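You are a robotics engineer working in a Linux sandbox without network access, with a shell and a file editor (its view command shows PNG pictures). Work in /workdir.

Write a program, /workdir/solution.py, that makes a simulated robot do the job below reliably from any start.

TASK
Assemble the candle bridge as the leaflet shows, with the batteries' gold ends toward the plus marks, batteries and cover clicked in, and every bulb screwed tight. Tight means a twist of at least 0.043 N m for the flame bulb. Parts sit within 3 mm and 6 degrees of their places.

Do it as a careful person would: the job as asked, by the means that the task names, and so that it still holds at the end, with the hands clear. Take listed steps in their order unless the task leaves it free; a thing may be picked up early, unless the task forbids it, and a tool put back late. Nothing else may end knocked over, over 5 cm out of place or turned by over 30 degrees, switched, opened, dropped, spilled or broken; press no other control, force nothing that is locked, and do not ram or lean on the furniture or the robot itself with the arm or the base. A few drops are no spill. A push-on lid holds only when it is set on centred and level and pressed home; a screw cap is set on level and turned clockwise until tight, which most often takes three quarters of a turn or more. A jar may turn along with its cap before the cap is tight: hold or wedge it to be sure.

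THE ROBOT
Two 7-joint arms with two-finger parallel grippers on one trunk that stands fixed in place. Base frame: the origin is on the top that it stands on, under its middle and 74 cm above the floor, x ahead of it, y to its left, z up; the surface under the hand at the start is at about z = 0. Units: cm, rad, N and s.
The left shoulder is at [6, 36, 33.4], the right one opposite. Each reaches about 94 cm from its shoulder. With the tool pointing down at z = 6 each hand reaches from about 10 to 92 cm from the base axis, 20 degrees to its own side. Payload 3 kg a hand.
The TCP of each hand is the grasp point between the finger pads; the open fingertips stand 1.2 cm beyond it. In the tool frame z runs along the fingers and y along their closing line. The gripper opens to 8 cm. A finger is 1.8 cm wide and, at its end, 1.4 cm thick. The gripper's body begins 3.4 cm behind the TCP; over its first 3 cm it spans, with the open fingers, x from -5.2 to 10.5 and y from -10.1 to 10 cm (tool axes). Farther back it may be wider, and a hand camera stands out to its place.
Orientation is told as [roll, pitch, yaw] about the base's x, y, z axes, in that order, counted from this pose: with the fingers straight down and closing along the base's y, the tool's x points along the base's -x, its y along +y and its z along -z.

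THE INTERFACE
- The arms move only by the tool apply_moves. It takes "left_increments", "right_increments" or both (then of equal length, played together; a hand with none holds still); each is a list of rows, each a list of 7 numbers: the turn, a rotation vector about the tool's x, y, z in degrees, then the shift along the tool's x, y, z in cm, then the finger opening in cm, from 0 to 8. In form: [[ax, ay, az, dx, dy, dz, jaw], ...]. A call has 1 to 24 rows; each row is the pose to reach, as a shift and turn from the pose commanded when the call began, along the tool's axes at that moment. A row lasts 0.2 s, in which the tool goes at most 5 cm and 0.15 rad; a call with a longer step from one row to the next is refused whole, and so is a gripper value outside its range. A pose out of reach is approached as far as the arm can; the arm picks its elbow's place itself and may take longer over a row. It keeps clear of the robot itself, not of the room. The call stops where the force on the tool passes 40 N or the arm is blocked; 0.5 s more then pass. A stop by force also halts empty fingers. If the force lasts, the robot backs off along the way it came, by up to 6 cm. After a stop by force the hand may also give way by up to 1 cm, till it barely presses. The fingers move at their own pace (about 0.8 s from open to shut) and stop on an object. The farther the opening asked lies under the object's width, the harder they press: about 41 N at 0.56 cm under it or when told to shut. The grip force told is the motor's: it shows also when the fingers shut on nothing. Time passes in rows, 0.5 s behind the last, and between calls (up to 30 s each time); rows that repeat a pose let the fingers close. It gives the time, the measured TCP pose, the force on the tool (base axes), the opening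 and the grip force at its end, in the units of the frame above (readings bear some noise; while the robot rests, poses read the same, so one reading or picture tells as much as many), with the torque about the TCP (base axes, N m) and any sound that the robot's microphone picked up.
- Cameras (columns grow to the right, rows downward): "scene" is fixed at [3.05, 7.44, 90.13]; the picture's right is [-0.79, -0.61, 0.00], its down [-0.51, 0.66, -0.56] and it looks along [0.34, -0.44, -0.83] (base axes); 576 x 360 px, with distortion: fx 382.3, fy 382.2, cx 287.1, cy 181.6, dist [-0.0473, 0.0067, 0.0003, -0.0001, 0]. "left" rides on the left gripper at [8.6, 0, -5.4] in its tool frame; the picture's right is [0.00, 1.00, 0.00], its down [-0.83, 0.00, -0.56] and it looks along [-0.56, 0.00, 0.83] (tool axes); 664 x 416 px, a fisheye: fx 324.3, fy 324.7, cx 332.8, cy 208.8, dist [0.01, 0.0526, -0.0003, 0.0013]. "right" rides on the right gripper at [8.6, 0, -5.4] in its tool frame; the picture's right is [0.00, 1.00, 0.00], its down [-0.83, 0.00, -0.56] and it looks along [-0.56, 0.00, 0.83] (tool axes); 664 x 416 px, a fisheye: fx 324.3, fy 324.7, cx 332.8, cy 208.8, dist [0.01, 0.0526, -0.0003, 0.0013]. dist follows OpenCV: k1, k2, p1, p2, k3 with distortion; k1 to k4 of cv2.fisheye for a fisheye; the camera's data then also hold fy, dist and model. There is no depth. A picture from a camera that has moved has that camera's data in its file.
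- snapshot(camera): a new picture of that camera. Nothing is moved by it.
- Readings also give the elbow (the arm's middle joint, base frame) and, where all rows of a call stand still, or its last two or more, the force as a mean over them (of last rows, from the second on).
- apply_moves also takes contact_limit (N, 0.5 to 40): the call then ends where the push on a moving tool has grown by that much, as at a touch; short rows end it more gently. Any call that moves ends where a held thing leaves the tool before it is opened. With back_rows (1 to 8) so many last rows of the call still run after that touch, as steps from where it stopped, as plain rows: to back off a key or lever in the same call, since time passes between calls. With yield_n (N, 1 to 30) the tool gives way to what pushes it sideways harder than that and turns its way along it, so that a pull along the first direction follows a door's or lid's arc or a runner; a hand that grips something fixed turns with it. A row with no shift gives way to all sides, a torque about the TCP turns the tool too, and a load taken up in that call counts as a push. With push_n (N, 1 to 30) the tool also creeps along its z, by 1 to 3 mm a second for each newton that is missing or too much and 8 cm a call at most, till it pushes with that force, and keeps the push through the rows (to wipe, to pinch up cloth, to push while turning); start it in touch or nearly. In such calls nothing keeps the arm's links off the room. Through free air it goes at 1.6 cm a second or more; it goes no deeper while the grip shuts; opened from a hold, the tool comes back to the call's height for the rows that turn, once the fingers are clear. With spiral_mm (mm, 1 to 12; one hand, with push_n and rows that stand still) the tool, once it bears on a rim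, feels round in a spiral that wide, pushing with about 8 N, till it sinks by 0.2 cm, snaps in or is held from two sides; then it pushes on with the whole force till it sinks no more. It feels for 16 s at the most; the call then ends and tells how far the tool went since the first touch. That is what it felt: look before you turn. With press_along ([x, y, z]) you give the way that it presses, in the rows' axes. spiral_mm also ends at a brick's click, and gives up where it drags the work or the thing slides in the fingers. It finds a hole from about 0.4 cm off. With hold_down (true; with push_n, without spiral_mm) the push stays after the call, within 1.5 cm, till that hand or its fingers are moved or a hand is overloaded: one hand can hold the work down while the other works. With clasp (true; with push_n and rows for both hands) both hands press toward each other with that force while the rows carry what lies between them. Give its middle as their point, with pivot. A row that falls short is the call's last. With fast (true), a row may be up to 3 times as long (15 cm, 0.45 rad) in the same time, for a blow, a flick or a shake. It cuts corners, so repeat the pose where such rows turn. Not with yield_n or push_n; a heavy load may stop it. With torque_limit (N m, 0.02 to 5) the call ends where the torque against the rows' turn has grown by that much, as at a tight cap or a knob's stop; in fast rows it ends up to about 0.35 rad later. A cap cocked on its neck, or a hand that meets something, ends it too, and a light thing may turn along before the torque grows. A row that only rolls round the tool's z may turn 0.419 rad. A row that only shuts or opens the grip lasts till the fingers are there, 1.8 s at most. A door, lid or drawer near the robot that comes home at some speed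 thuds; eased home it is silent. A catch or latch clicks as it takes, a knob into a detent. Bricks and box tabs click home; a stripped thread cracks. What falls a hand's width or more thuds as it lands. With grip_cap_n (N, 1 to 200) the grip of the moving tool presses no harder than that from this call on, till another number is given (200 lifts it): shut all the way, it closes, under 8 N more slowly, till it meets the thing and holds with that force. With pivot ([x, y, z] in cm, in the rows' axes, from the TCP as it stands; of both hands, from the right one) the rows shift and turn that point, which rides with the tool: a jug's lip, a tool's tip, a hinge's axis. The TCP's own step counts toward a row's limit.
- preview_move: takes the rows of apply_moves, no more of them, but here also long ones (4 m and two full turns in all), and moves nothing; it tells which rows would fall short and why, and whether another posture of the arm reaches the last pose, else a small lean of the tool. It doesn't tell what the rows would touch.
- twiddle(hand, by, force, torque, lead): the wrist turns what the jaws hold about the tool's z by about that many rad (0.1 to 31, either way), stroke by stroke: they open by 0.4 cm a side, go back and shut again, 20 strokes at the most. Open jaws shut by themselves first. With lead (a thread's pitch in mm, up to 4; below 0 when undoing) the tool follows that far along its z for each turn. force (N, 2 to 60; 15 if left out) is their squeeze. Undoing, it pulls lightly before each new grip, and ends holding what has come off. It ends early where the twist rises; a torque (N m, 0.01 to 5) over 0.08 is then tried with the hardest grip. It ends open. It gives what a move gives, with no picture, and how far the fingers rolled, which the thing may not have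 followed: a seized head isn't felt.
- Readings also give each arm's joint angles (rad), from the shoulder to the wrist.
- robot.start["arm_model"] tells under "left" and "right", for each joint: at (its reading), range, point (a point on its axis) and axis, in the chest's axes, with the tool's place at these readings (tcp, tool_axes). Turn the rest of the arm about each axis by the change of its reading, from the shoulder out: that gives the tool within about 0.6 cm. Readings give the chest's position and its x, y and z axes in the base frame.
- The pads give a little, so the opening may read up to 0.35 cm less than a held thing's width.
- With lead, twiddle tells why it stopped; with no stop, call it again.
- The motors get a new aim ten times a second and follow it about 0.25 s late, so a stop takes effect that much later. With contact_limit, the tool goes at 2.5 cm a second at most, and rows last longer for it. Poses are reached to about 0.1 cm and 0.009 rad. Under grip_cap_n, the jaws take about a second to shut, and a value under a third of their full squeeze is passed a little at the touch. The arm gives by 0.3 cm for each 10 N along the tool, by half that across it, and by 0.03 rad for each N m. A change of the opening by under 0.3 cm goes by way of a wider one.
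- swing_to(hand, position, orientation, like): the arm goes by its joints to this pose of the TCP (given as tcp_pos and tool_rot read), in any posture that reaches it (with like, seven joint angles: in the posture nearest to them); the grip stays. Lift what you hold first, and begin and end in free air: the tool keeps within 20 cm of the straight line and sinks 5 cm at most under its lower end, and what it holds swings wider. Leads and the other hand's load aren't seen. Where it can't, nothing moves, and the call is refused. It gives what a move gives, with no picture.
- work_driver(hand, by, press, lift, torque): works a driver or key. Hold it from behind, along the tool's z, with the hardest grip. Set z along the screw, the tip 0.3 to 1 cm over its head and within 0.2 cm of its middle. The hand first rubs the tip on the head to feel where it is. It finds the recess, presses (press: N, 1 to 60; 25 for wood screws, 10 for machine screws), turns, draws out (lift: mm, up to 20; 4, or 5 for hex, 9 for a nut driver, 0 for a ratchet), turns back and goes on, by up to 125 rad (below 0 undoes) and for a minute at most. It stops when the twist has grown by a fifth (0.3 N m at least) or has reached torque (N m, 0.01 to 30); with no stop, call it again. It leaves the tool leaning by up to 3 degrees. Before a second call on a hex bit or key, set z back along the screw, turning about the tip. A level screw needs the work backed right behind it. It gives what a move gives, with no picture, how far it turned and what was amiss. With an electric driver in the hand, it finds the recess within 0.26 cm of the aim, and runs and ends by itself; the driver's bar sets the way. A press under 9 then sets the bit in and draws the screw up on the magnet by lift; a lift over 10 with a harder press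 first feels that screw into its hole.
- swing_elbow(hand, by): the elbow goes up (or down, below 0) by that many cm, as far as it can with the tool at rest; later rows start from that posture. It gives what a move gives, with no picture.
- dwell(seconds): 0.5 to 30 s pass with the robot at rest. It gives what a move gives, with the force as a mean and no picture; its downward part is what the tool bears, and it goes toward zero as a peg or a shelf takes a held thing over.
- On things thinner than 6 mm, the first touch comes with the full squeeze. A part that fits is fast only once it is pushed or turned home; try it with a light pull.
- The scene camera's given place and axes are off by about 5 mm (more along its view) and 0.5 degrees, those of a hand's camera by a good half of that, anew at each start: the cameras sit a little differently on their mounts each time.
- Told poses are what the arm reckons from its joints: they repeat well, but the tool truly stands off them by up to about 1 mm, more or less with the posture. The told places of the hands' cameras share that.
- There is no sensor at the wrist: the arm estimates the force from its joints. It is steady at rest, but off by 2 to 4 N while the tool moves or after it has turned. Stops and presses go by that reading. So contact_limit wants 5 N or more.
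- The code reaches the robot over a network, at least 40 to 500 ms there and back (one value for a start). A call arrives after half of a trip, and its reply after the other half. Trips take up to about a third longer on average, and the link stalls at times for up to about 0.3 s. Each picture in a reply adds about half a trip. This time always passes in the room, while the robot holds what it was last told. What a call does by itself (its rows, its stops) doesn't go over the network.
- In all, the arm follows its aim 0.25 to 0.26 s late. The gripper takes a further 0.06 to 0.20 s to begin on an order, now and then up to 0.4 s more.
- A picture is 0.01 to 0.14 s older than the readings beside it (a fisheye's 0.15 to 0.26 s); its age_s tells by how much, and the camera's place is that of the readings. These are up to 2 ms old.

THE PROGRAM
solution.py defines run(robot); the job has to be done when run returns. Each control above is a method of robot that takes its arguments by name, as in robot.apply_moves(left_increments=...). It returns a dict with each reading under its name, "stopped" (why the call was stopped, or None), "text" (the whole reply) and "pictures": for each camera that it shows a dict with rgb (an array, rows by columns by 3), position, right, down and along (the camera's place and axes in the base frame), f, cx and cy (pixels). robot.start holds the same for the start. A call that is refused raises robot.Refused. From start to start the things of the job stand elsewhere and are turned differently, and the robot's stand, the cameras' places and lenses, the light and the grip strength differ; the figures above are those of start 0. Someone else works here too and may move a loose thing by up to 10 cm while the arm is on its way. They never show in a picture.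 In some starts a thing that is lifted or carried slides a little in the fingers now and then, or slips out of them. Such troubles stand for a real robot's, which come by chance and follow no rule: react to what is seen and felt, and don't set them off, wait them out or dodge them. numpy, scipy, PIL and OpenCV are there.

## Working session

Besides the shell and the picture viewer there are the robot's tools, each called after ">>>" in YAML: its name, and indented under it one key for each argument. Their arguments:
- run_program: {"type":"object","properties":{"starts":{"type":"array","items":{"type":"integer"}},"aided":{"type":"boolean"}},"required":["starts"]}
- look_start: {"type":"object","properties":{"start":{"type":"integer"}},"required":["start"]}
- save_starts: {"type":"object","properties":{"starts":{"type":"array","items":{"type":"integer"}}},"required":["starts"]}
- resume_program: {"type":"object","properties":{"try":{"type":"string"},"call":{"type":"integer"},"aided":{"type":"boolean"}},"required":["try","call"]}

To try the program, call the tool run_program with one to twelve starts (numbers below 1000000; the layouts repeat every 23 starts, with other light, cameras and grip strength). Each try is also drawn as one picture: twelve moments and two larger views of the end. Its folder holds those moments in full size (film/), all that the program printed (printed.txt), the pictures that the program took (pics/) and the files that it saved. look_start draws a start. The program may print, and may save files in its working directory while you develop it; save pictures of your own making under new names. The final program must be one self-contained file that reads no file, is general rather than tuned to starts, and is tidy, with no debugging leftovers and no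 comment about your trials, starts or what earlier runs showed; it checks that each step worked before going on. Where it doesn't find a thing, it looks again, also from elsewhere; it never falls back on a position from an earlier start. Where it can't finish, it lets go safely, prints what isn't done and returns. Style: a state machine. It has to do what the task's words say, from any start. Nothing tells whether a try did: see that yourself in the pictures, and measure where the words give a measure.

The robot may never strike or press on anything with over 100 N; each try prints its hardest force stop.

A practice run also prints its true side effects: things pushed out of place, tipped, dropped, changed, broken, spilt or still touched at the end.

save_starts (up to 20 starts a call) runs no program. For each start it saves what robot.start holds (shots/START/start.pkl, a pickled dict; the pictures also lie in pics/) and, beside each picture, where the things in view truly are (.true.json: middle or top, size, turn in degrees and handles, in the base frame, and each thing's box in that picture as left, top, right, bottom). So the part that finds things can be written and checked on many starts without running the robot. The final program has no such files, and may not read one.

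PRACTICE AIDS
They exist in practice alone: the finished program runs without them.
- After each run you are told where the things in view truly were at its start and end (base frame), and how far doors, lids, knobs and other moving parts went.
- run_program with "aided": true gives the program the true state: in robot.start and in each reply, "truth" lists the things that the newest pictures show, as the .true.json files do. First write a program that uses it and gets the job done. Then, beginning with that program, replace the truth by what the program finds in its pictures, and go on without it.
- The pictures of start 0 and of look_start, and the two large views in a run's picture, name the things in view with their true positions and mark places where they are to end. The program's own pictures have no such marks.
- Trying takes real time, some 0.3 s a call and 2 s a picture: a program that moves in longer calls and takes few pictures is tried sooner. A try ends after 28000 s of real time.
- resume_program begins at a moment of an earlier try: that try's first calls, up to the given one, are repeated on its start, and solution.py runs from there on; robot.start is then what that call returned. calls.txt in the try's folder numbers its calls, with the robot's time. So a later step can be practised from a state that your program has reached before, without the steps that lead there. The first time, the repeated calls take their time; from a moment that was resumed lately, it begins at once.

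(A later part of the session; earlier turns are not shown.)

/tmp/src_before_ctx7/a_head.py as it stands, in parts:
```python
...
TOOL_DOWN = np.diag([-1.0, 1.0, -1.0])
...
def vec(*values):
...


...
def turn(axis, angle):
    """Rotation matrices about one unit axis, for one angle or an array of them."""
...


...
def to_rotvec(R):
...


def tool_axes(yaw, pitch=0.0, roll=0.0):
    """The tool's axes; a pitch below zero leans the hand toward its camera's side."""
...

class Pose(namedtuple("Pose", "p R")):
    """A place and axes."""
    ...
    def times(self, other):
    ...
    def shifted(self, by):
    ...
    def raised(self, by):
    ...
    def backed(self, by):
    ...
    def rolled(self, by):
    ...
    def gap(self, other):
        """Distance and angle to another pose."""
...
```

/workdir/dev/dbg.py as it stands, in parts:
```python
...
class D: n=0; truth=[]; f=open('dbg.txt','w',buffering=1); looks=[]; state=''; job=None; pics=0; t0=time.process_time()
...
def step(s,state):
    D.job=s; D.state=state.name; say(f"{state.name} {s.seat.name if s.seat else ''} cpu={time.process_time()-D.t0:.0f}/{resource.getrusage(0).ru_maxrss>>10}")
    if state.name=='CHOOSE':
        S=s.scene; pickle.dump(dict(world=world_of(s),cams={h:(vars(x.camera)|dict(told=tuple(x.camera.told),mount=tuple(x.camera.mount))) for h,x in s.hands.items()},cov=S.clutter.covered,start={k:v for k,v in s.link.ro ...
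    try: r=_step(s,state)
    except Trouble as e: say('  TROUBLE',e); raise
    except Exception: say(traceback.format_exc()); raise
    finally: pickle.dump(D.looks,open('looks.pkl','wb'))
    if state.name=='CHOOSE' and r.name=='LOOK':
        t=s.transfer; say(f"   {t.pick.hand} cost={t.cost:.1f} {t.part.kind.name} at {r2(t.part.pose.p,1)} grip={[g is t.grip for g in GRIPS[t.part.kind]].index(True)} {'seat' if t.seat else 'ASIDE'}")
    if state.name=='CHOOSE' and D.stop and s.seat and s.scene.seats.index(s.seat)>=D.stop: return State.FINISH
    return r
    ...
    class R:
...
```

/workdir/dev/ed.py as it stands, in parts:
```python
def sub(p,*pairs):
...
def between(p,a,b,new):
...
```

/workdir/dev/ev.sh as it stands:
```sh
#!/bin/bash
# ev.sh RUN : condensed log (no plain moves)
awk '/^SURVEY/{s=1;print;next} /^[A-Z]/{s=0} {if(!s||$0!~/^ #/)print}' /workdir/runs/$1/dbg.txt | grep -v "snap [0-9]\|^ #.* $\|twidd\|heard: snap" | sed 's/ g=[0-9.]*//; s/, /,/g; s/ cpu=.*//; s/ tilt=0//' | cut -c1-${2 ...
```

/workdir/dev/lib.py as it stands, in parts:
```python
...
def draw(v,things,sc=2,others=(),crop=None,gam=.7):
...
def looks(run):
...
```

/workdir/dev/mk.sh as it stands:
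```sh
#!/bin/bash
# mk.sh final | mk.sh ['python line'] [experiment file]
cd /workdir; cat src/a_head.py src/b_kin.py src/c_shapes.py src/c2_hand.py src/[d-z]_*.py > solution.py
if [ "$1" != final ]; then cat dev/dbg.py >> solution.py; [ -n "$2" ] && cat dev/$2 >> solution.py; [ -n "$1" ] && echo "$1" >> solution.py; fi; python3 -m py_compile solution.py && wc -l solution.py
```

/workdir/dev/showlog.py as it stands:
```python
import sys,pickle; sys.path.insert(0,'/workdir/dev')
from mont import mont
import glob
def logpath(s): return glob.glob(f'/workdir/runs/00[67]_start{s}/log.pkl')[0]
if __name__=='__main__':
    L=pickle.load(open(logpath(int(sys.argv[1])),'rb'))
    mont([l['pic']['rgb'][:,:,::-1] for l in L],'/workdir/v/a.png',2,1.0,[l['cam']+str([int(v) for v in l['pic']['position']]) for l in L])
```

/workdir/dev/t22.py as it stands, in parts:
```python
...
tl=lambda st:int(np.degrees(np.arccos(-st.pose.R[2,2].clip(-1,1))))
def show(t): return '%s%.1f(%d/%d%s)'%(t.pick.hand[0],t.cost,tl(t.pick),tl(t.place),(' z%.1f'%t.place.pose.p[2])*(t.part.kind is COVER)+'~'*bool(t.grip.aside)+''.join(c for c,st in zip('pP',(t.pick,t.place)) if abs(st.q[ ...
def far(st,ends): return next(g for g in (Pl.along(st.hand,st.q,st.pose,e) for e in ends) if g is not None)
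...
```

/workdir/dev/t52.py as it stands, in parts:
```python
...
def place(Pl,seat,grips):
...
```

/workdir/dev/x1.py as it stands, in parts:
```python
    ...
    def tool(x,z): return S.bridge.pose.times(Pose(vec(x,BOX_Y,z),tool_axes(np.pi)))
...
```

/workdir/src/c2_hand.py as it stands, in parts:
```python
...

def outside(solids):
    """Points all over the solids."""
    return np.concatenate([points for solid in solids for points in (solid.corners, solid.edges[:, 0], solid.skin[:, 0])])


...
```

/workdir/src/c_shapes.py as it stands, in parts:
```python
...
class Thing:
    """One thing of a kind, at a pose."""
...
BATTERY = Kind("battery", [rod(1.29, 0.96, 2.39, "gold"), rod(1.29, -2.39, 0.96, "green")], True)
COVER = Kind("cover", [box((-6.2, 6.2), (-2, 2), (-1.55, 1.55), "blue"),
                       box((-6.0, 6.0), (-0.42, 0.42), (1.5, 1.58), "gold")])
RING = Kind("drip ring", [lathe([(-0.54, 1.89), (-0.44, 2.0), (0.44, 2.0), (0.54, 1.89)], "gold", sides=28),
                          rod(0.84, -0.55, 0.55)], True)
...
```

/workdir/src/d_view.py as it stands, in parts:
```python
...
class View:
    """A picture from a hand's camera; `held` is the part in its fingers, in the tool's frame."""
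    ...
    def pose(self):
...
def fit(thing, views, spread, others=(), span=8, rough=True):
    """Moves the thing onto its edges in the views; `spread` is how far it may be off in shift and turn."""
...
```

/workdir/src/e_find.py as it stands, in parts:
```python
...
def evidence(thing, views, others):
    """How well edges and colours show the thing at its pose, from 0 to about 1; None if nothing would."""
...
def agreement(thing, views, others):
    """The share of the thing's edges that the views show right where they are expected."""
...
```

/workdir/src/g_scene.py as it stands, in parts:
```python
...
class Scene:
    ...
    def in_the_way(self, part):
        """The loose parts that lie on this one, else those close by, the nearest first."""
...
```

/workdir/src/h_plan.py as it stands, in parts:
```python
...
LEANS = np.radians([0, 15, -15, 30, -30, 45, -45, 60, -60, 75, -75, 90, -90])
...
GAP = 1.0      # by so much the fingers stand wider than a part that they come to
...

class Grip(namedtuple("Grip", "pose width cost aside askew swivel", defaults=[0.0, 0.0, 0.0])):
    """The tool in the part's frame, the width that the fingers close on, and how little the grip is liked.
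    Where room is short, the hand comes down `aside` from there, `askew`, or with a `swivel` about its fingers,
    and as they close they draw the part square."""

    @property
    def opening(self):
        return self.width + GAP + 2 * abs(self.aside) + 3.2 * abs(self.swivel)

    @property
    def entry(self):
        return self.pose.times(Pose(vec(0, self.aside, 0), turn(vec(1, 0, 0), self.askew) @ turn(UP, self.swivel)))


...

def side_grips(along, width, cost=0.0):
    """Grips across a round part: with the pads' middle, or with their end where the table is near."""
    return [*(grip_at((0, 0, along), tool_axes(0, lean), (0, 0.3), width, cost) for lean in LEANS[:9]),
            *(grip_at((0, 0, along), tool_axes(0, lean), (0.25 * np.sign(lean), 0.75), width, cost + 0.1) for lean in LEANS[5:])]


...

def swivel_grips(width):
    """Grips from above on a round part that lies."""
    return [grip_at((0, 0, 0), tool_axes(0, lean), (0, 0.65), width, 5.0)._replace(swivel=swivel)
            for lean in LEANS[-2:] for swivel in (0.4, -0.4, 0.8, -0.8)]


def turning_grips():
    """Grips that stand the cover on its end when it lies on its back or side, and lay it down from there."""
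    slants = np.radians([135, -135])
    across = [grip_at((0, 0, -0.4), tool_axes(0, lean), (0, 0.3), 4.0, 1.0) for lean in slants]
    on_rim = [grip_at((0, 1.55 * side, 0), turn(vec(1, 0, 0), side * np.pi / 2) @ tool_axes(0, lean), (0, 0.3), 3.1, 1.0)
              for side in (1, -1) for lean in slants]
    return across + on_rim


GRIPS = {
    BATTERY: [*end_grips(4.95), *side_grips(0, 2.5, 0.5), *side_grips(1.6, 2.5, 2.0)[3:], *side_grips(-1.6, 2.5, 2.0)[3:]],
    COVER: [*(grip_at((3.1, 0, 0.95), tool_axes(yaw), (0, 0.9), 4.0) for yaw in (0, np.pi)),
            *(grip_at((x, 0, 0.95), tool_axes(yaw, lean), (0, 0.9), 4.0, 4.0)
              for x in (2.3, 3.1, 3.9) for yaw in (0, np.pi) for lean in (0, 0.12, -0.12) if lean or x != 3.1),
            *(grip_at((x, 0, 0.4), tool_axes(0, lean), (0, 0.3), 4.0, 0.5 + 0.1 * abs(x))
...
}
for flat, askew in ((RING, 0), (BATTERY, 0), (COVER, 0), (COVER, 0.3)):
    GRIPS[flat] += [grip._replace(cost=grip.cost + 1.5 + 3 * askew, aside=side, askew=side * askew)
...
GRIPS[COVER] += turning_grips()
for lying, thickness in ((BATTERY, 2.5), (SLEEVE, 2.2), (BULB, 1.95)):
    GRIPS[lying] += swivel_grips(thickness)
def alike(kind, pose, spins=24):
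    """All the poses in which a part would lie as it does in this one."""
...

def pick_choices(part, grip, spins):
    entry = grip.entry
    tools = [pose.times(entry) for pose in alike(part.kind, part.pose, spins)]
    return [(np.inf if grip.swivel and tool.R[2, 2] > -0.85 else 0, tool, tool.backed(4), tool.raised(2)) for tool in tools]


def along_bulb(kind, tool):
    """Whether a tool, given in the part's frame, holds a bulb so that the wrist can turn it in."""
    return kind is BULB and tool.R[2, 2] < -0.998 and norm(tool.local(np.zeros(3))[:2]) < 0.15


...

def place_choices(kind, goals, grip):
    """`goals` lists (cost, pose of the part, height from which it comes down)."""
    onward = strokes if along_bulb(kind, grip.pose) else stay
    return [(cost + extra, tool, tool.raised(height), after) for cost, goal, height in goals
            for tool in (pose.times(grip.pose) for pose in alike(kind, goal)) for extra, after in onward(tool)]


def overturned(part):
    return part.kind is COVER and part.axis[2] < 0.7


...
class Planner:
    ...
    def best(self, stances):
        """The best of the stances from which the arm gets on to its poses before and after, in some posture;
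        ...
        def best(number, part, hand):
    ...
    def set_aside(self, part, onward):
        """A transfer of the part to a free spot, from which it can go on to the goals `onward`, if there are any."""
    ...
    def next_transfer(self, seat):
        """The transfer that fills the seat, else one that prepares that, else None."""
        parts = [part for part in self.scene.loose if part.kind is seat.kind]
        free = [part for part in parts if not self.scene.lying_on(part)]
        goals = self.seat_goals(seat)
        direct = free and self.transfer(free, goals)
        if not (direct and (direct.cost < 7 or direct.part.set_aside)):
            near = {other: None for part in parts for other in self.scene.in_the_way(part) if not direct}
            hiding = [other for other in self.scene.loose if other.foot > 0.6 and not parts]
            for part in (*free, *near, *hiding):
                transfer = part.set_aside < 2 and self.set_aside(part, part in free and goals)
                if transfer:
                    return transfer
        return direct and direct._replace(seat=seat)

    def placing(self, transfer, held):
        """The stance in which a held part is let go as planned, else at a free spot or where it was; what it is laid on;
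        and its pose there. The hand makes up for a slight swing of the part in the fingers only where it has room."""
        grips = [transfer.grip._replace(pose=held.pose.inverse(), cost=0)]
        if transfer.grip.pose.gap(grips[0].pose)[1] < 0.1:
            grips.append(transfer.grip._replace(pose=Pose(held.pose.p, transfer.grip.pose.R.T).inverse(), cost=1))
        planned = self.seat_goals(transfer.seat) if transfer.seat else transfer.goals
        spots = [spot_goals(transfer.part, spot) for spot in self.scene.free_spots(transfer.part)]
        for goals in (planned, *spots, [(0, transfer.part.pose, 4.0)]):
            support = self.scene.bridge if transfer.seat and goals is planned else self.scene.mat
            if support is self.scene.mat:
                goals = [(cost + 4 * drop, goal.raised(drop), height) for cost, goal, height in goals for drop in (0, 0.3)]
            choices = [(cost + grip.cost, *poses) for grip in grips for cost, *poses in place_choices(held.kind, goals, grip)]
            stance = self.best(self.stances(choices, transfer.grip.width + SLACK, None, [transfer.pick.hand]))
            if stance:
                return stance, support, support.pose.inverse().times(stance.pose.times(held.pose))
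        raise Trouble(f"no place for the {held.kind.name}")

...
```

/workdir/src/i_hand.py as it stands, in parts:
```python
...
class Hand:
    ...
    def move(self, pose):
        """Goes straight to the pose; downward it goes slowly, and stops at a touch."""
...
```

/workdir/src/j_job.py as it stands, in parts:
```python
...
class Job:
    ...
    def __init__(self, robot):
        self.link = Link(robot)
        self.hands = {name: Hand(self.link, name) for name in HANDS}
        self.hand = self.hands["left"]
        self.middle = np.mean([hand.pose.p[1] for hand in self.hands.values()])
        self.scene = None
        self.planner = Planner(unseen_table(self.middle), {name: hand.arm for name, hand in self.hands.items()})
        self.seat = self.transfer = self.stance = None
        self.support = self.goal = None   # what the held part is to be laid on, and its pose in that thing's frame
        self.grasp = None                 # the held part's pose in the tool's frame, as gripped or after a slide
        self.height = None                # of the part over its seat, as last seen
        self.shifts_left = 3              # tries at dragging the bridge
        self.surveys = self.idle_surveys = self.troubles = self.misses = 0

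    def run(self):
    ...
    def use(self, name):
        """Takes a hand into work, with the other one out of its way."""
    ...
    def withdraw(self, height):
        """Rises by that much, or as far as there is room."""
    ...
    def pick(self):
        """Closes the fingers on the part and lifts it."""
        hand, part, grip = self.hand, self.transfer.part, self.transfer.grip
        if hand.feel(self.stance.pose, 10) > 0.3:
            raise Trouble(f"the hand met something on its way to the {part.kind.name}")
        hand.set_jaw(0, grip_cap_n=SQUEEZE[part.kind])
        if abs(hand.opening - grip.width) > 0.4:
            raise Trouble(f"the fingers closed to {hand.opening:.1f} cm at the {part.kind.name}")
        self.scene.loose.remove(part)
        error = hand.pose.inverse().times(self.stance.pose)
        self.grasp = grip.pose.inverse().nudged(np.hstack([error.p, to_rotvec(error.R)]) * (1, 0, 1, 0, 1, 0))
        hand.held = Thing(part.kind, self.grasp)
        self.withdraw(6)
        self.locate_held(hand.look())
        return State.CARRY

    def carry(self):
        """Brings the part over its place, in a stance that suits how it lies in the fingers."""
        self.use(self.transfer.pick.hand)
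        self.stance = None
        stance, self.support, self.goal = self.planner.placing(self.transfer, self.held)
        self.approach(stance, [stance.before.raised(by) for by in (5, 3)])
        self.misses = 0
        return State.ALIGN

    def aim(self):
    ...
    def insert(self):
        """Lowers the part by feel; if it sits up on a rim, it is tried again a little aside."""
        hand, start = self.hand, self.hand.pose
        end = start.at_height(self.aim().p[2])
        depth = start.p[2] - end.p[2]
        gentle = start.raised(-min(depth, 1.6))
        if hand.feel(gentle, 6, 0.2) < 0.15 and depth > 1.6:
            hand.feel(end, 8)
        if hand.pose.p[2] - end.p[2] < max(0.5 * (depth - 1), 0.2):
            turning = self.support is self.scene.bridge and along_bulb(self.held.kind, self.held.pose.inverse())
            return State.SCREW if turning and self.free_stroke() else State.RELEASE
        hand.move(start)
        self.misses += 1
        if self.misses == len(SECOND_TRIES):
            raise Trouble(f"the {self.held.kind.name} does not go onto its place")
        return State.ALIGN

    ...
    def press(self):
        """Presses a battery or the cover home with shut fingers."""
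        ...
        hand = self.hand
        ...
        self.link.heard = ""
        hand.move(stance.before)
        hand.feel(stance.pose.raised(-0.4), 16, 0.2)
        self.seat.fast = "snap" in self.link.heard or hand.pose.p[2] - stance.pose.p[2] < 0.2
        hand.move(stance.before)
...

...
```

```bash
cd /workdir && for f in runs/02[789]_*/dbg.txt runs/03[01]_*/dbg.txt; do awk -v f=${f:5:12} '/^PICK cover/{p=1;n=0} p&&/apply /{n++; if(n==1){match($0,/r=\[[^]]*\]/); r=substr($0,RSTART,RLENGTH); match($0,/o=[0-9.]*/); o=substr($0,RSTART,RLENGTH)}} p&&/held d/{print f,r,o,$0; p=0}' $f; done | sed 's/, /,/g; s/err.*//' | awk '{split($2,a,/[\[,]/); if (a[2]>0.1||a[2]<-0.1) print}'; export OMP_NUM_THREADS=1; cat > dev/t68.py <<'E'
exec(open('/workdir/dev/lib.py').read())
ims=[]
for run in ('031_start171','031_start164','031_start174'):
    L,view=looks(run); k=[i for i,l in enumerate(L) if l['state']=='PICK' and l['seat']==2][0]; v=view(k); h=v.held; v.held=None
    ims.append(draw(v,[Thing(COVER,v.tool.times(h.pose))],1))
cv2.imwrite('/tmp/m.png',np.hstack(ims))
E
python3 dev/t68.py
```

```text
027_start100 r=[0.3,0.0,-0.03] o=4.16    held d=[0.01,0.13,-0.02] rot=[0.03,0.01,0.0] ev=0.31 ag=0.51 
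029_start121 r=[0.3,0.0,2.61] o=4.18    held d=[-0.79,0.19,-0.17] rot=[0.05,-0.05,-0.01] ev=0.26 ag=0.34 
030_start141 r=[-0.3,0.0,-0.14] o=4.14    held d=[0.39,-0.07,-0.03] rot=[-0.05,-0.02,0.01] ev=0.29 ag=0.36 
030_start141 r=[0.29,0.0,2.31] o=4.18    held d=[-0.1,-0.02,0.03] rot=[-0.0,0.02,0.01] ev=0.03 ag=0.36 
031_start164 r=[0.31,0.0,2.99] o=4.16    held d=[0.46,0.13,-0.09] rot=[0.03,0.0,0.0] ev=0.09 ag=0.47 
031_start171 r=[0.3,0.0,3.09] o=4.17    held d=[0.35,0.17,-0.06] rot=[0.03,0.01,0.0] ev=0.04 ag=0.21 
031_start174 r=[0.3,-0.0,1.12] o=4.19    held d=[-0.03,0.12,-0.12] rot=[0.04,-0.0,-0.0] ev=0.08 ag=0.38 
```

View /tmp/m.png

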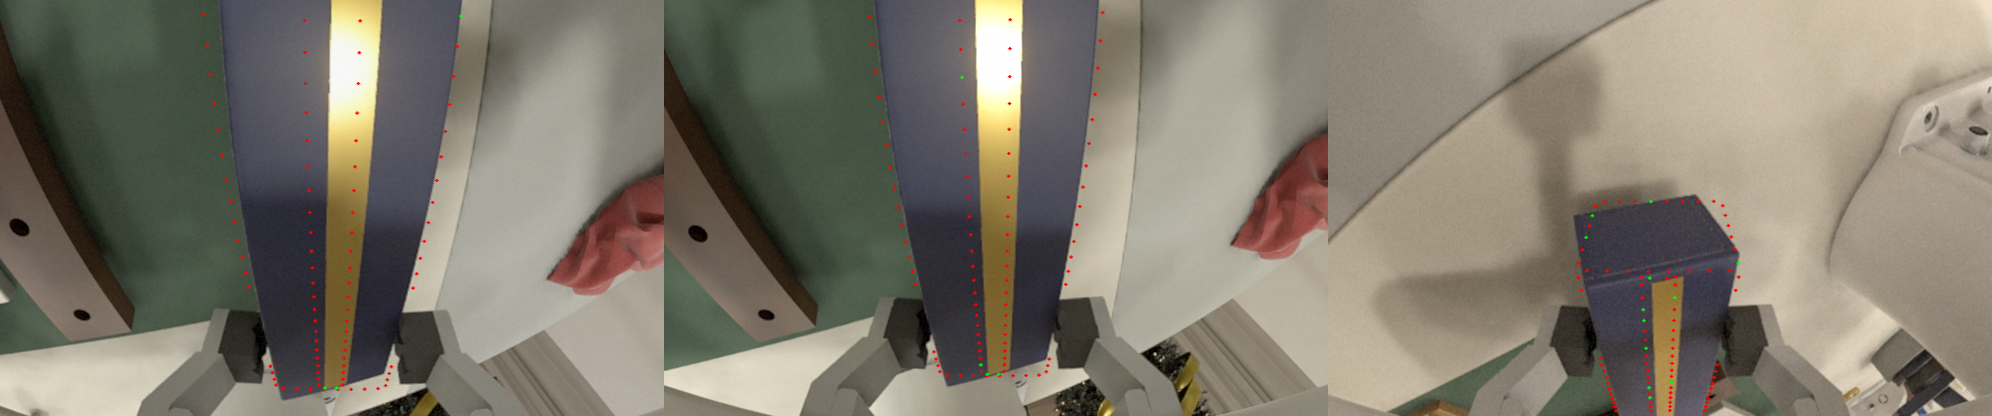

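```bash
cd /workdir && export OMP_NUM_THREADS=1; cat > dev/t68.py <<'E'
exec(open('/workdir/dev/lib.py').read())
ims=[]
for run,side in (('031_start171',1),('031_start164',1),('031_start174',1),('027_start100',1),('029_start121',1),('030_start141',-1)):
    L,view=looks(run); ks=[i for i,l in enumerate(L) if l['state'] in('PICK','ALIGN') and l['seat']==2 and l['opening']>4.05][:3]
    g=Pose(*L[ks[0]]['held'][1]); print(run,'grasp',g.p,to_rotvec(g.R@TOOL_DOWN))
    for k in ks:
        v=view(k); v=View(v.rgb,v.camera,Pose(np.zeros(3),np.eye(3)),v.opening); best=None
        for sg in (1,-1):
            G=Pose(np.zeros(3),turn(vec(1,0,0),sg*.3)).times(g); t=Thing(COVER,G); fit(t,[v],(.1,.15,.2,.06,.02,0),span=12); a=agreement(t,[v],[])
            if not best or a>best[0]: best=(a,sg,t.pose.p-G.p,to_rotvec(t.pose.R@G.R.T),evidence(t,[v],[]),t)
        print('  ',k,v.opening,*best[:5])
    ims.append(draw(v,[best[5]],1))
cv2.imwrite('/tmp/m.png',np.vstack([np.hstack(ims[:3]),np.hstack(ims[3:])]))
E
python3 dev/t68.py
```

```text
031_start171 grasp [3.099 0.    1.879] [ 0.    -0.001  0.   ]
   24 4.17 0.5148514851485149 1 [-0.014  0.276 -0.111] [0.01  0.035 0.   ] 0.3420128014696334
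   25 4.15 0.5148514851485149 1 [ 0.059  0.254 -0.143] [0.035 0.035 0.   ] 0.3784951481130903
   26 4.15 0.4803921568627451 1 [ 0.031  0.274 -0.091] [0.02 0.03 0.  ] 0.40099647890056145
031_start164 grasp [3.161 0.    1.891] [ 0.    -0.002  0.   ]
   24 4.16 0.900990099009901 1 [0.026 0.298 0.072] [0.016 0.003 0.   ] 0.6817450628623223
   25 4.16 0.9019607843137255 1 [0.092 0.283 0.047] [0.024 0.    0.   ] 0.7658578248884895
   26 4.16 0.8514851485148515 1 [0.025 0.289 0.058] [0.019 0.001 0.   ] 0.71782205946505
031_start174 grasp [-3.113  0.     1.845] [0.002 0.    3.142]
   25 4.19 0.8640776699029126 1 [-0.024  0.296  0.016] [ 0.006 -0.005 -0.   ] 0.42799444400175435
   26 4.19 0.8557692307692307 1 [-0.025  0.3    0.068] [ 0.003  0.008 -0.   ] 0.5217631587272376
   27 4.19 0.8932038834951457 1 [-0.02   0.299  0.052] [ 0.002  0.005 -0.   ] 0.4827650030579002
027_start100 grasp [3.111 0.    1.883] [ 0.    -0.002  0.   ]
   29 4.16 0.7596899224806202 1 [0.002 0.324 0.087] [-0.007 -0.001 -0.   ] 0.679277817607552
   30 4.1 0.8207547169811321 1 [-0.058  0.299  0.149] [-0.024  0.011 -0.   ] 0.7690294923178834
   31 4.1 0.7924528301886793 1 [-0.07   0.302  0.156] [-0.028  0.009 -0.   ] 0.7885599378320197
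029_start121 grasp [-3.087  0.     1.857] [-0.002 -0.     3.142]
   32 4.18 0.417910447761194 1 [-0.007  0.309 -0.047] [0.043 0.004 0.   ] 0.34637874733488533
   33 4.18 0.45454545454545453 1 [ 0.008  0.275 -0.091] [0.014 0.002 0.   ] 0.35856574456302925
   34 4.18 0.38738738738738737 1 [-0.034  0.276  0.019] [0.02  0.011 0.   ] 0.36075619877309933
030_start141 grasp [3.151 0.    1.897] [0.    0.002 0.   ]
   54 4.14 0.5390625 -1 [ 0.12  -0.272  0.124] [-0.013 -0.027  0.   ] 0.5555535834991826
   76 4.18 0.4854368932038835 1 [ 0.197  0.296 -0.229] [-0.026  0.045  0.   ] 0.08019909417353745
   77 4.18 0.3953488372093023 -1 [-0.117 -0.142 -0.033] [-0.048 -0.058  0.   ] 0.07344574930348269
```

View /tmp/m.png

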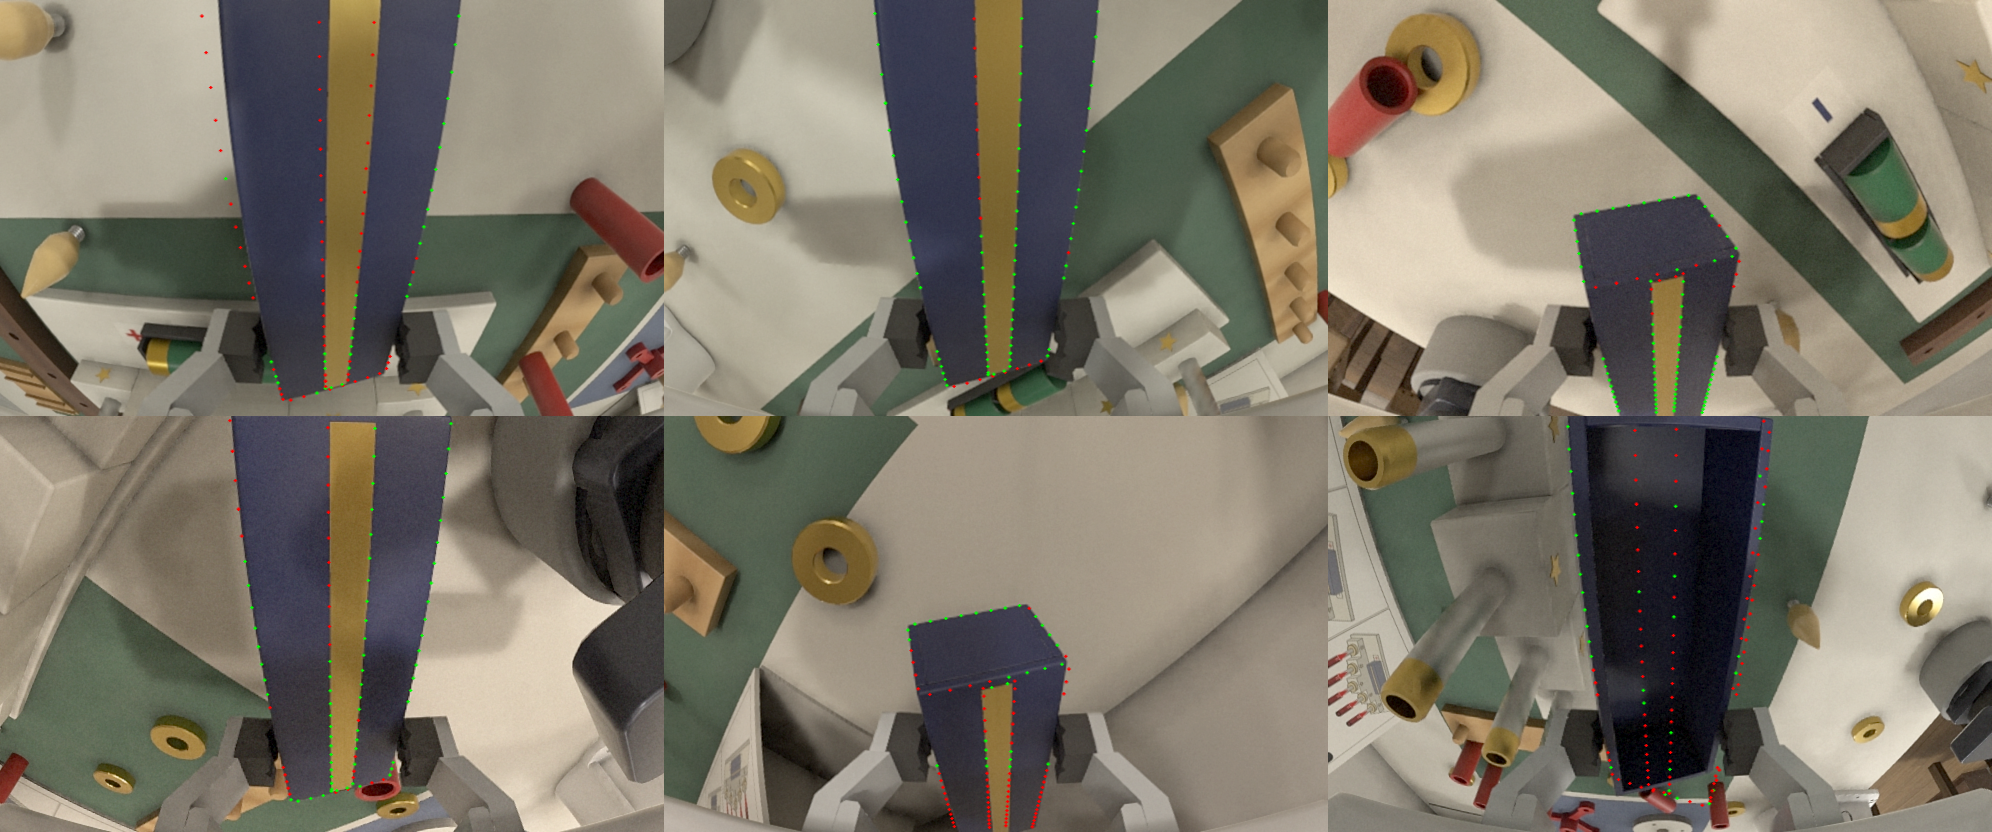

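```bash
cd /workdir && for r in 174 181; do echo == $r; grep -B12 -A8 "does not get to its pose" runs/031_start$r/dbg.txt | grep -v "snap [0-9]" | sed 's/ g=[0-9.]*//; s/, /,/g; s/ cpu=.*//' | cut -c1-250; done; dev/ev.sh 031_start181 | awk '/CHECK drip ring at \+6/{f=1} f' | head -42 | cut -c1-130
```

```text
== 174
 #98 apply l t=188 p=[27.3,-12.25,12.17] r=[0.53,0.22,-1.35] F=[0.4,-0.1,1.6] o=3.1  
CHECK battery at +3 cm
   bridge agree=0.76 p=[30.82,-7.58,0.01] err=[0.02,0.02,0.01] tilt=0 yaw=-85.1/-85.0
   battery ev=0.54 ag=0.73 p=[27.48,-10.59,3.39] ax=[0.18,-0.98,0.02]  off=[0.01,0.09,0.78]
PRESS battery at +3 cm
 #101 swing l t=192 p=[27.47,-10.65,14.49] r=[0.0,0.0,0.09] F=[-1.6,-0.1,-0.1] o=3.1 [1.0,0.2,0.1,2.4,-0.0,0.6,1.3] 
 #102 swing l t=193 p=[27.48,-10.71,10.58] r=[0.0,0.0,0.08] F=[-2.1,-0.8,2.1] o=3.1 [1.0,0.3,0.1,2.3,-0.1,0.5,1.3] 
 #103 apply l t=195 p=[27.48,-10.7,10.56] r=[0.0,0.0,0.08] F=[-1.4,0.0,2.3] o=0.0  
 #104 apply* l t=196 p=[27.45,-10.62,7.59] r=[-0.0,-0.0,0.09] F=[-0.3,-2.6,-0.9] o=0.0  
 #105 apply* l t=200 p=[27.56,-10.76,5.19] r=[-0.0,-0.0,0.08] F=[0.0,1.2,8.9] o=0.0  
 #106 apply l t=201 p=[27.4,-10.61,7.09] r=[0.0,0.0,0.08] F=[0.6,2.5,0.1] o=0.0  
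  TROUBLE the hand does not get to its pose
RECOVER battery at +3 cm
 #108 apply l t=203 p=[27.4,-10.65,7.15] r=[0.0,0.01,0.08] F=[0.2,1.7,-0.2] o=3.0  
 #109 apply l t=205 p=[27.41,-10.68,15.21] r=[0.0,0.01,0.08] F=[1.3,2.2,-0.7] o=3.0  
CHOOSE battery at +3 cm
CHECK battery at +3 cm
   bridge agree=0.79 p=[30.86,-7.59,0.02] err=[0.06,0.01,0.02] tilt=0 yaw=-84.9/-85.0
   battery ev=0.61 ag=0.86 p=[27.44,-10.65,2.74] ax=[0.16,-0.99,0.02]  off=[-0.08,0.04,0.11]
== 181
LOOK drip ring at +0 cm
 #335 swing r t=673 p=[49.79,-49.65,41.53] r=[0.17,0.32,-0.21] F=[1.0,1.9,-4.2] o=2.77 [0.6,-0.2,-0.9,1.9,0.0,1.6,-0.0] 
 #336 swing r t=676 p=[25.43,-88.0,40.23] r=[0.09,0.11,-1.19] F=[0.1,2.8,-5.3] o=2.77 [0.8,-0.1,-2.0,1.8,-0.0,1.4,0.0] 
 #337 swing l t=683 p=[45.5,83.24,38.84] r=[0.82,0.06,-0.26] F=[0.8,-0.9,2.3] o=4.54 [0.4,-0.2,-1.2,2.2,-1.2,0.6,-0.2] 
 #338 swing l t=686 p=[45.98,42.47,26.46] r=[0.45,0.51,-2.39] F=[-2.2,-0.1,0.9] o=4.54 [0.0,-0.3,-0.5,2.6,-2.4,-0.3,-0.4] 
 #339 swing l t=687 p=[31.14,40.42,9.31] r=[0.01,0.25,-2.87] F=[-1.4,0.4,0.3] o=4.54 [-0.1,-0.0,-0.3,2.8,-2.6,-0.1,-0.6] 
 #340 swing l t=688 p=[27.94,41.34,7.15] r=[-0.0,0.15,-2.8] F=[-0.5,2.0,-1.8] o=4.54 [-0.1,0.1,-0.4,2.9,-2.6,-0.1,-0.6] 
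 #341 swing l t=690 p=[25.2,39.62,6.49] r=[0.01,0.07,-2.81] F=[-1.5,1.0,-1.7] o=4.54 [-0.0,0.1,-0.4,2.9,-2.6,-0.1,-0.6] 
 #342 swing l t=691 p=[22.38,37.83,5.4] r=[0.0,0.0,-2.88] F=[-1.0,-0.1,-0.8] o=4.54 [-0.0,0.1,-0.3,2.9,-2.6,-0.1,-0.6] 
   drip ring ev=0.30 ag=0.59 p=[22.12,38.74,0.55] ax=[-0.0,-0.0,1.0] err=[0.02,-0.06,-0.05] tilt=0 
 #345 apply l t=694 p=[22.39,37.73,7.8] r=[-0.0,0.0,-2.88] F=[-2.0,0.5,-0.8] o=6.83  ["left hand out of reach,approached as far as the arm can: row 2 (row 2: the arm would meet the robot's body; s"]
  TROUBLE the hand does not get to its pose
RECOVER drip ring at +0 cm
 #347 apply l t=697 p=[22.39,37.75,7.79] r=[-0.0,0.0,-2.88] F=[-2.1,0.5,-0.5] o=7.84  
 #348 apply l t=698 p=[22.39,37.75,7.79] r=[-0.0,0.0,-2.88] F=[-2.1,0.4,-0.6] o=7.84  ['left hand out of reach,approached as far as the arm can: row 1 (row 1: joint 5 at its end (1 is at the should']
CHOOSE drip ring at +0 cm
   left cost=11.8 drip ring at [22.1,38.7,0.5] grip=8 ASIDE
LOOK drip ring at +0 cm
 #349 swing l t=710 p=[47.64,29.92,33.51] r=[0.89,0.0,-1.76] F=[1.2,-0.4,0.9] o=7.84 [0.4,-0.6,-0.6,2.8,-1.8,-0.0,-0.1] 
 #350 swing l t=714 p=[54.23,37.71,30.39] r=[-0.48,-0.64,0.73] F=[1.7,-3.0,2.0] o=7.84 [-0.0,-0.3,-0.1,2.8,-0.2,-0.2,0.7] 
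CHECK drip ring at +6 cm
   bridge agree=0.79 p=[33.78,-0.24,0.0] err=[-0.02,-0.04,0.0] yaw=-93.8/-94.0
   drip ring ev=0.45 ag=0.82 p=[36.86,-6.44,6.22] ax=[-0.01,0.02,1.0] err=[-0.04,-0.04,0.02] off=[-0.02,0.02,0.07]
CHOOSE drip ring at +6 cm
   right cost=1.9 sleeve at [20.1,40.9,2.9] grip=4 ASIDE
LOOK drip ring at +0 cm
   sleeve ev=0.36 ag=0.51 p=[19.71,40.96,2.9] ax=[0.0,0.0,1.0] err=[-0.29,0.16,-0.0] 
   sleeve ev=0.51 ag=0.69 p=[20.06,40.89,2.9] ax=[0.0,-0.0,1.0] err=[0.06,0.09,-0.0] 
PICK drip ring at +0 cm
   held d=[-0.02,0.0,-0.07] rot=[0.0,-0.0,-0.0] ev=0.17 ag=0.57 err=[0.04,0.02,0.08]
CARRY drip ring at +0 cm
ALIGN drip ring at +0 cm
   held d=[0.04,0.0,-0.1] rot=[0.0,0.0,-0.0] ev=0.75 ag=0.83 err=[0.06,0.01,0.02]
   held d=[0.03,0.0,-0.08] rot=[0.0,0.0,-0.0] ev=0.75 ag=0.80 err=[0.06,0.05,0.1]
INSERT drip ring at +0 cm
RELEASE drip ring at +0 cm
   sleeve ev=0.63 ag=0.64 p=[13.97,-3.97,2.9] ax=[0.0,0.0,1.0] err=[0.07,0.03,0.0] 
CHOOSE drip ring at +0 cm
   left cost=10.0 drip ring at [22.2,38.8,0.6] grip=0 ASIDE
LOOK drip ring at +0 cm
   drip ring ev=0.14 ag=0.41 p=[22.13,38.75,0.55] ax=[0.0,-0.0,1.0] err=[0.03,-0.05,-0.05] 
CHOOSE drip ring at +0 cm
SURVEY drip ring at +0 cm
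   bridge agree=0.77 p=[33.8,-0.22,-0.03] err=[-0.0,-0.02,-0.03] yaw=-93.8/-94.0
   drip ring ev=-0.00 ag=0.25 p=[37.29,-0.45,8.32] ax=[0.0,0.0,1.0] err=[0.39,5.95,2.12] 
CHOOSE drip ring at +0 cm
   left cost=12.2 drip ring at [22.2,38.7,0.6] grip=7 ASIDE
LOOK drip ring at +0 cm
   drip ring ev=0.30 ag=0.59 p=[22.12,38.74,0.55] ax=[-0.0,-0.0,1.0] err=[0.02,-0.06,-0.05] 
 #345 apply l t=694 p=[22.39,37.73,7.8] r=[-0.0,0.0,-2.88] F=[-2.0,0.5,-0.8] o=6.83  ["left hand out of reach,approached as far as
  TROUBLE the hand does not get to its pose
RECOVER drip ring at +0 cm
 #348 apply l t=698 p=[22.39,37.75,7.79] r=[-0.0,0.0,-2.88] F=[-2.1,0.4,-0.6] o=7.84  ['left hand out of reach,approached as far a
CHOOSE drip ring at +0 cm
   left cost=11.8 drip ring at [22.1,38.7,0.5] grip=8 ASIDE
LOOK drip ring at +0 cm
CHOOSE drip ring at +0 cm
SURVEY drip ring at +0 cm
   bridge agree=0.77 p=[33.81,-0.26,-0.02] err=[0.01,-0.06,-0.02] yaw=-93.8/-94.0
   drip ring ev=-0.00 ag=0.24 p=[37.3,-0.49,8.33] ax=[0.0,0.0,1.0] err=[0.4,5.91,2.13] 
CHOOSE drip ring at +0 cm
   right cost=0.6 sleeve at [25.8,40.1,2.9] grip=2 ASIDE
```

```bash
cd /workdir && export OMP_NUM_THREADS=1 OPENBLAS_NUM_THREADS=1 && python3 - <<'E'
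import sys; sys.path.insert(0,'dev')
from ed import *
between('h_plan.py','class Grip(namedtuple','def side_grips','''# The tool in the part's frame once it holds the part and as it comes to it, the width that the fingers close on,
# their opening before, and how little the grip is liked.
Grip = namedtuple("Grip", "pose entry width opening cost")


def grip_at(point, axes, on_pad, width, cost=0.0):
    """The grip that lays a point (x, z) of the pads on a point of the part."""
    pose = Pose(vec(*point) - axes @ vec(on_pad[0], 0, on_pad[1]), axes)
    return Grip(pose, pose, width, width + GAP, cost)


''')
between('h_plan.py','def swivel_grips','def turning_grips','''def offset_grips(grips):
    """Where room is short, the hand comes down a little aside, and the fingers draw the part over as they close."""
    return [grip._replace(entry=grip.pose.shifted(side * grip.pose.R[:, 1]), opening=grip.opening + 2, cost=grip.cost + 1.5)
            for grip in grips if grip.width > 3 and grip.cost < 4 for side in (1, -1)]


def askew_grips(grips):
    """For more room still, the hand also tips aside; the cover then stays askew in the fingers."""
    def tipped(grip, side, shift):
        return grip.pose.times(Pose(vec(0, side * shift, 0), turn(vec(1, 0, 0), 0.3 * side)))

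    return [Grip(tipped(grip, side, 0.3), tipped(grip, side, 1), 4.2, 7.0, 4.5) for grip in grips for side in (1, -1)]


def swivel_grips(width):
    """Grips from above on a round part that lies; the fingers come at an angle to it, and turn it as they close."""
    grips = [grip_at((0, 0, 0), tool_axes(0, lean), (0, 0.65), width, 5.0) for lean in LEANS[-2:]]
    return [grip._replace(entry=grip.pose.rolled(angle), opening=grip.opening + 3.2 * abs(angle))
            for grip in grips for angle in (0.4, -0.4, 0.8, -0.8)]


''')
between('h_plan.py','for flat, askew in','for lying, thickness','''for flat in (RING, BATTERY, COVER):
    GRIPS[flat] += offset_grips(GRIPS[flat])
GRIPS[COVER] += askew_grips(GRIPS[COVER][:2]) + turning_grips()
''')
between('h_plan.py','def pick_choices','def along_bulb','''def pick_choices(part, grip, spins):
    tools = [pose.times(grip.entry) for pose in alike(part.kind, part.pose, spins)]
    swivels = grip.pose.gap(grip.entry)[1] > 0.1
    return [(np.inf if swivels and tool.R[2, 2] > -0.85 else 0, tool, tool.backed(4), tool.raised(2)) for tool in tools]


''')
between('h_plan.py','def place_choices','def overturned','''def place_choices(kind, goals, grip):
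    """`goals` lists (cost, pose of the part, height from which it comes down). The camera has to look down at the place."""
    onward = strokes if along_bulb(kind, grip.pose) else stay
    return [(cost + extra if tool.R[2] @ CAMERA_LOOKS < -0.1 else np.inf, tool, tool.raised(height), after)
            for cost, goal, height in goals
            for tool in (pose.times(grip.pose) for pose in alike(kind, goal)) for extra, after in onward(tool)]


''')
sub('c2_hand.py',('''

def outside(solids):''','''CAMERA_LOOKS = vec(-0.56, 0, 0.83)


def outside(solids):'''))
between('h_plan.py','        direct = free and self.transfer(free, goals)','    def placing','''        direct, awkward = free and self.transfer(free, goals), None
        if not (direct and (direct.cost < 7 or direct.part.set_aside)):
            near = {other: None for part in parts for other in self.scene.in_the_way(part) if not direct}
            hiding = [other for other in self.scene.loose if other.foot > 0.6 and not parts]
            for part in (*free, *near, *hiding):
                transfer = part.set_aside < 2 and self.set_aside(part, part in free and goals)
                if transfer and transfer.cost < 9:
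                    return transfer
                awkward = awkward or transfer
        return awkward or direct and direct._replace(seat=seat)

''')
sub('h_plan.py',('''        for goals in (planned, *spots, [(0, transfer.part.pose, 4.0)]):''','''        for goals in filter(None, (planned, *spots, [(0, transfer.part.pose, 4.0)])):'''))
sub('j_job.py',
('max(0.5 * (depth - 1), 0.2)','max(0.5 * (depth - 1), 0.3)'),
('''        hand.move(stance.before)
        hand.jaw = 6.0
''','''        self.withdraw(2.5)
        hand.jaw = 6.0
'''),
('''self.troubles = self.misses = 0
''','''self.troubles = self.carries = self.misses = 0
'''),
('''        hand.held = Thing(part.kind, self.grasp)
''','''        hand.held, self.carries = Thing(part.kind, self.grasp), 0
'''),
('''        """Brings the part over its place, in a stance that suits how it lies in the fingers."""
        self.use(self.transfer.pick.hand)
        self.stance = None
''','''        """Brings the part over its place, in a stance that suits how it lies in the fingers.
        If that has come to nothing twice, the part is set aside, to be gripped anew."""
        self.use(self.transfer.pick.hand)
        self.stance = None
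        self.carries += 1
        if self.carries > 2:
            self.transfer = self.transfer._replace(seat=None, goals=[])
'''))
E
grep -n "aside\b\|\.swivel\|askew" src/*.py | grep -v set_aside | cut -c1-150; sed -i 's/bool(t.grip.aside)/bool(t.grip.opening>t.grip.width+1.1)/' dev/t22.py
(python3 dev/t65.py 3 15 5 > /tmp/a.txt 2>&1; python3 dev/t22.py 15 20 >> /tmp/a.txt 2>&1 ) & timeout 560 python3 dev/t22.py 3 6 10 13 12 ; wait; cat /tmp/a.txt
```

```text
src/d_view.py:152:        profile = sum(view.sample(view.smooth, lines + aside * along[:, None]) for aside in (-1, 0, 1)) / 3
src/h_plan.py:35:    """Where room is short, the hand comes down a little aside, and the fingers draw the part over as they close."""
src/h_plan.py:40:def askew_grips(grips):
src/h_plan.py:41:    """For more room still, the hand also tips aside; the cover then stays askew in the fingers."""
src/h_plan.py:78:GRIPS[COVER] += askew_grips(GRIPS[COVER][:2]) + turning_grips()
src/j_job.py:171:        offset, askew = part.pose.p - seated.p, norm(to_rotvec(motion(part.kind, seated, part.pose).R))
src/j_job.py:172:        if self.shows(views, part, self.seat) and norm(offset[:2]) < 0.4 and askew < (0.1 if self.seat.fast else 0.2):
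src/j_job.py:285:        If that has come to nothing twice, the part is set aside, to be gripped anew."""
src/j_job.py:312:            aside = self.aim().R[:, 1]
src/j_job.py:314:            self.hand.move(self.aim().raised(hover).shifted(along * cross(aside, UP) + across * aside))
src/j_job.py:318:        """Lowers the part by feel; if it sits up on a rim, it is tried again a little aside."""
src/j_job.py:341:        """Lets go and rises; a part that was only set aside is measured where it lies."""
3 25s 3s [24 14]  |bat l r2.2(0/0) |cov [cov r1.4(29/29 z2.3)] l3.3(0/0 z5.3) |dri r l r l r3.4(29/30~) |sle l l l r l2.9(45/45) |bul r l r l r2.6(15/15)
6 45s 11s [15 14 10  1]  shift[1.5 4.2] l0.2 |bat l [bat r0.6(15/0)] l |cov [cov r6.0(0/0 z3.5p)] l2.9(0/0 z5.2) |dri l l l l r2.7(15/14) |sle l l r r l |bul l2.3(0/0) l l r r5.4(44/45)
10 24s 10s [16 13  2  2  1  1  1]  |bat r r4.7(30/0~) |cov r6.9(0/0 z5.3~) |dri r l l l l |sle l l r l l |bul l l l l l2.6(14/15)
13 37s 7s [17 18  2  1  0  0  2]  |bat l l6.8(15/33) |cov [cov l6.2(45/45 z2.2)] l3.1(0/0 z5.3) |dri l r r l2.9(14/15~) [sle r0.5(16/0)] r |sle l l r r l3.8(15/75) |bul l l r l r2.5(29/30)
12 46s 17s [14 19  2  3]  shift[4.5 0. ] l0.0 |bat r2.5(15/0P) l4.6(15/0~) |cov [cov r0.5(0/0 z3.5)] l4.6(0/0 z5.2) |dri l l l l l3.3(29/30) |sle l l l l l |bul l l2.4(0/0) l2.6(30/30) r3.0(29/30) r5.2(59/59)
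3 2 7s  [cov r3.2(45/45 z6.5) g63] [cov l3.7(45/45 z2.2) g21] [cov l3.1(0/0 z5.3) g0] OK
3 1 8s  [cov r2.9(45/45 z6.5) g65] [cov l3.1(45/45 z2.2) g21] [cov l3.1(0/0 z5.3) g0] OK
15 2 186s  [cov r3.1(45/45 z6.5) g63] [cov r13.9(45/45 z2.2p) g21] [cov l3.1(0/0 z5.3) g1] OK
15 1 50s  [cov r3.2(45/45 z6.5) g65] [cov l8.0(59/29 z2.3~) g45] [cov l3.1(0/0 z5.3) g1] OK
5 2 13s  [cov r3.7(45/45 z6.5) g63] [cov l5.8(59/29 z2.3p) g20] [cov l3.3(0/0 z5.1) g0] OK
5 1 33s  [cov r3.8(45/45 z6.5) g65] [sle l0.0(0/0) g0] [cov r11.7(45/45 z2.2~) g49] [cov l1.4(0/0 z2.3) g26] [cov l3.3(0/0 z5.1) g0] OK
15 30s 5s [21 12  4  0  0  0  1]  |bat l r |cov l3.4(0/0 z5.3) |dri r r r l r2.0(29/29) |sle l l l l [sle r0.3(15/15)] r6.8(15/75) |bul r l r l r
20 29s 10s [20 13  5  1  1]  |bat r l2.9(0/30) |cov l3.4(0/0 z5.3) |dri r l r l [sle r3.4(29/29)] [dri l10.7(0/0p)] l |sle r r r l r |bul l l l l r
```

```bash
cd /workdir && sed -i 's/g is t.grip for g in GRIPS\[t.part.kind\]/g is t.grip for g in GRIPS[t.part.kind]/' dev/dbg.py && dev/mk.sh && python3 -c "
import solution" && python3 -m pyflakes solution.py 2>/dev/null | head
```

```text
2206 solution.py
```

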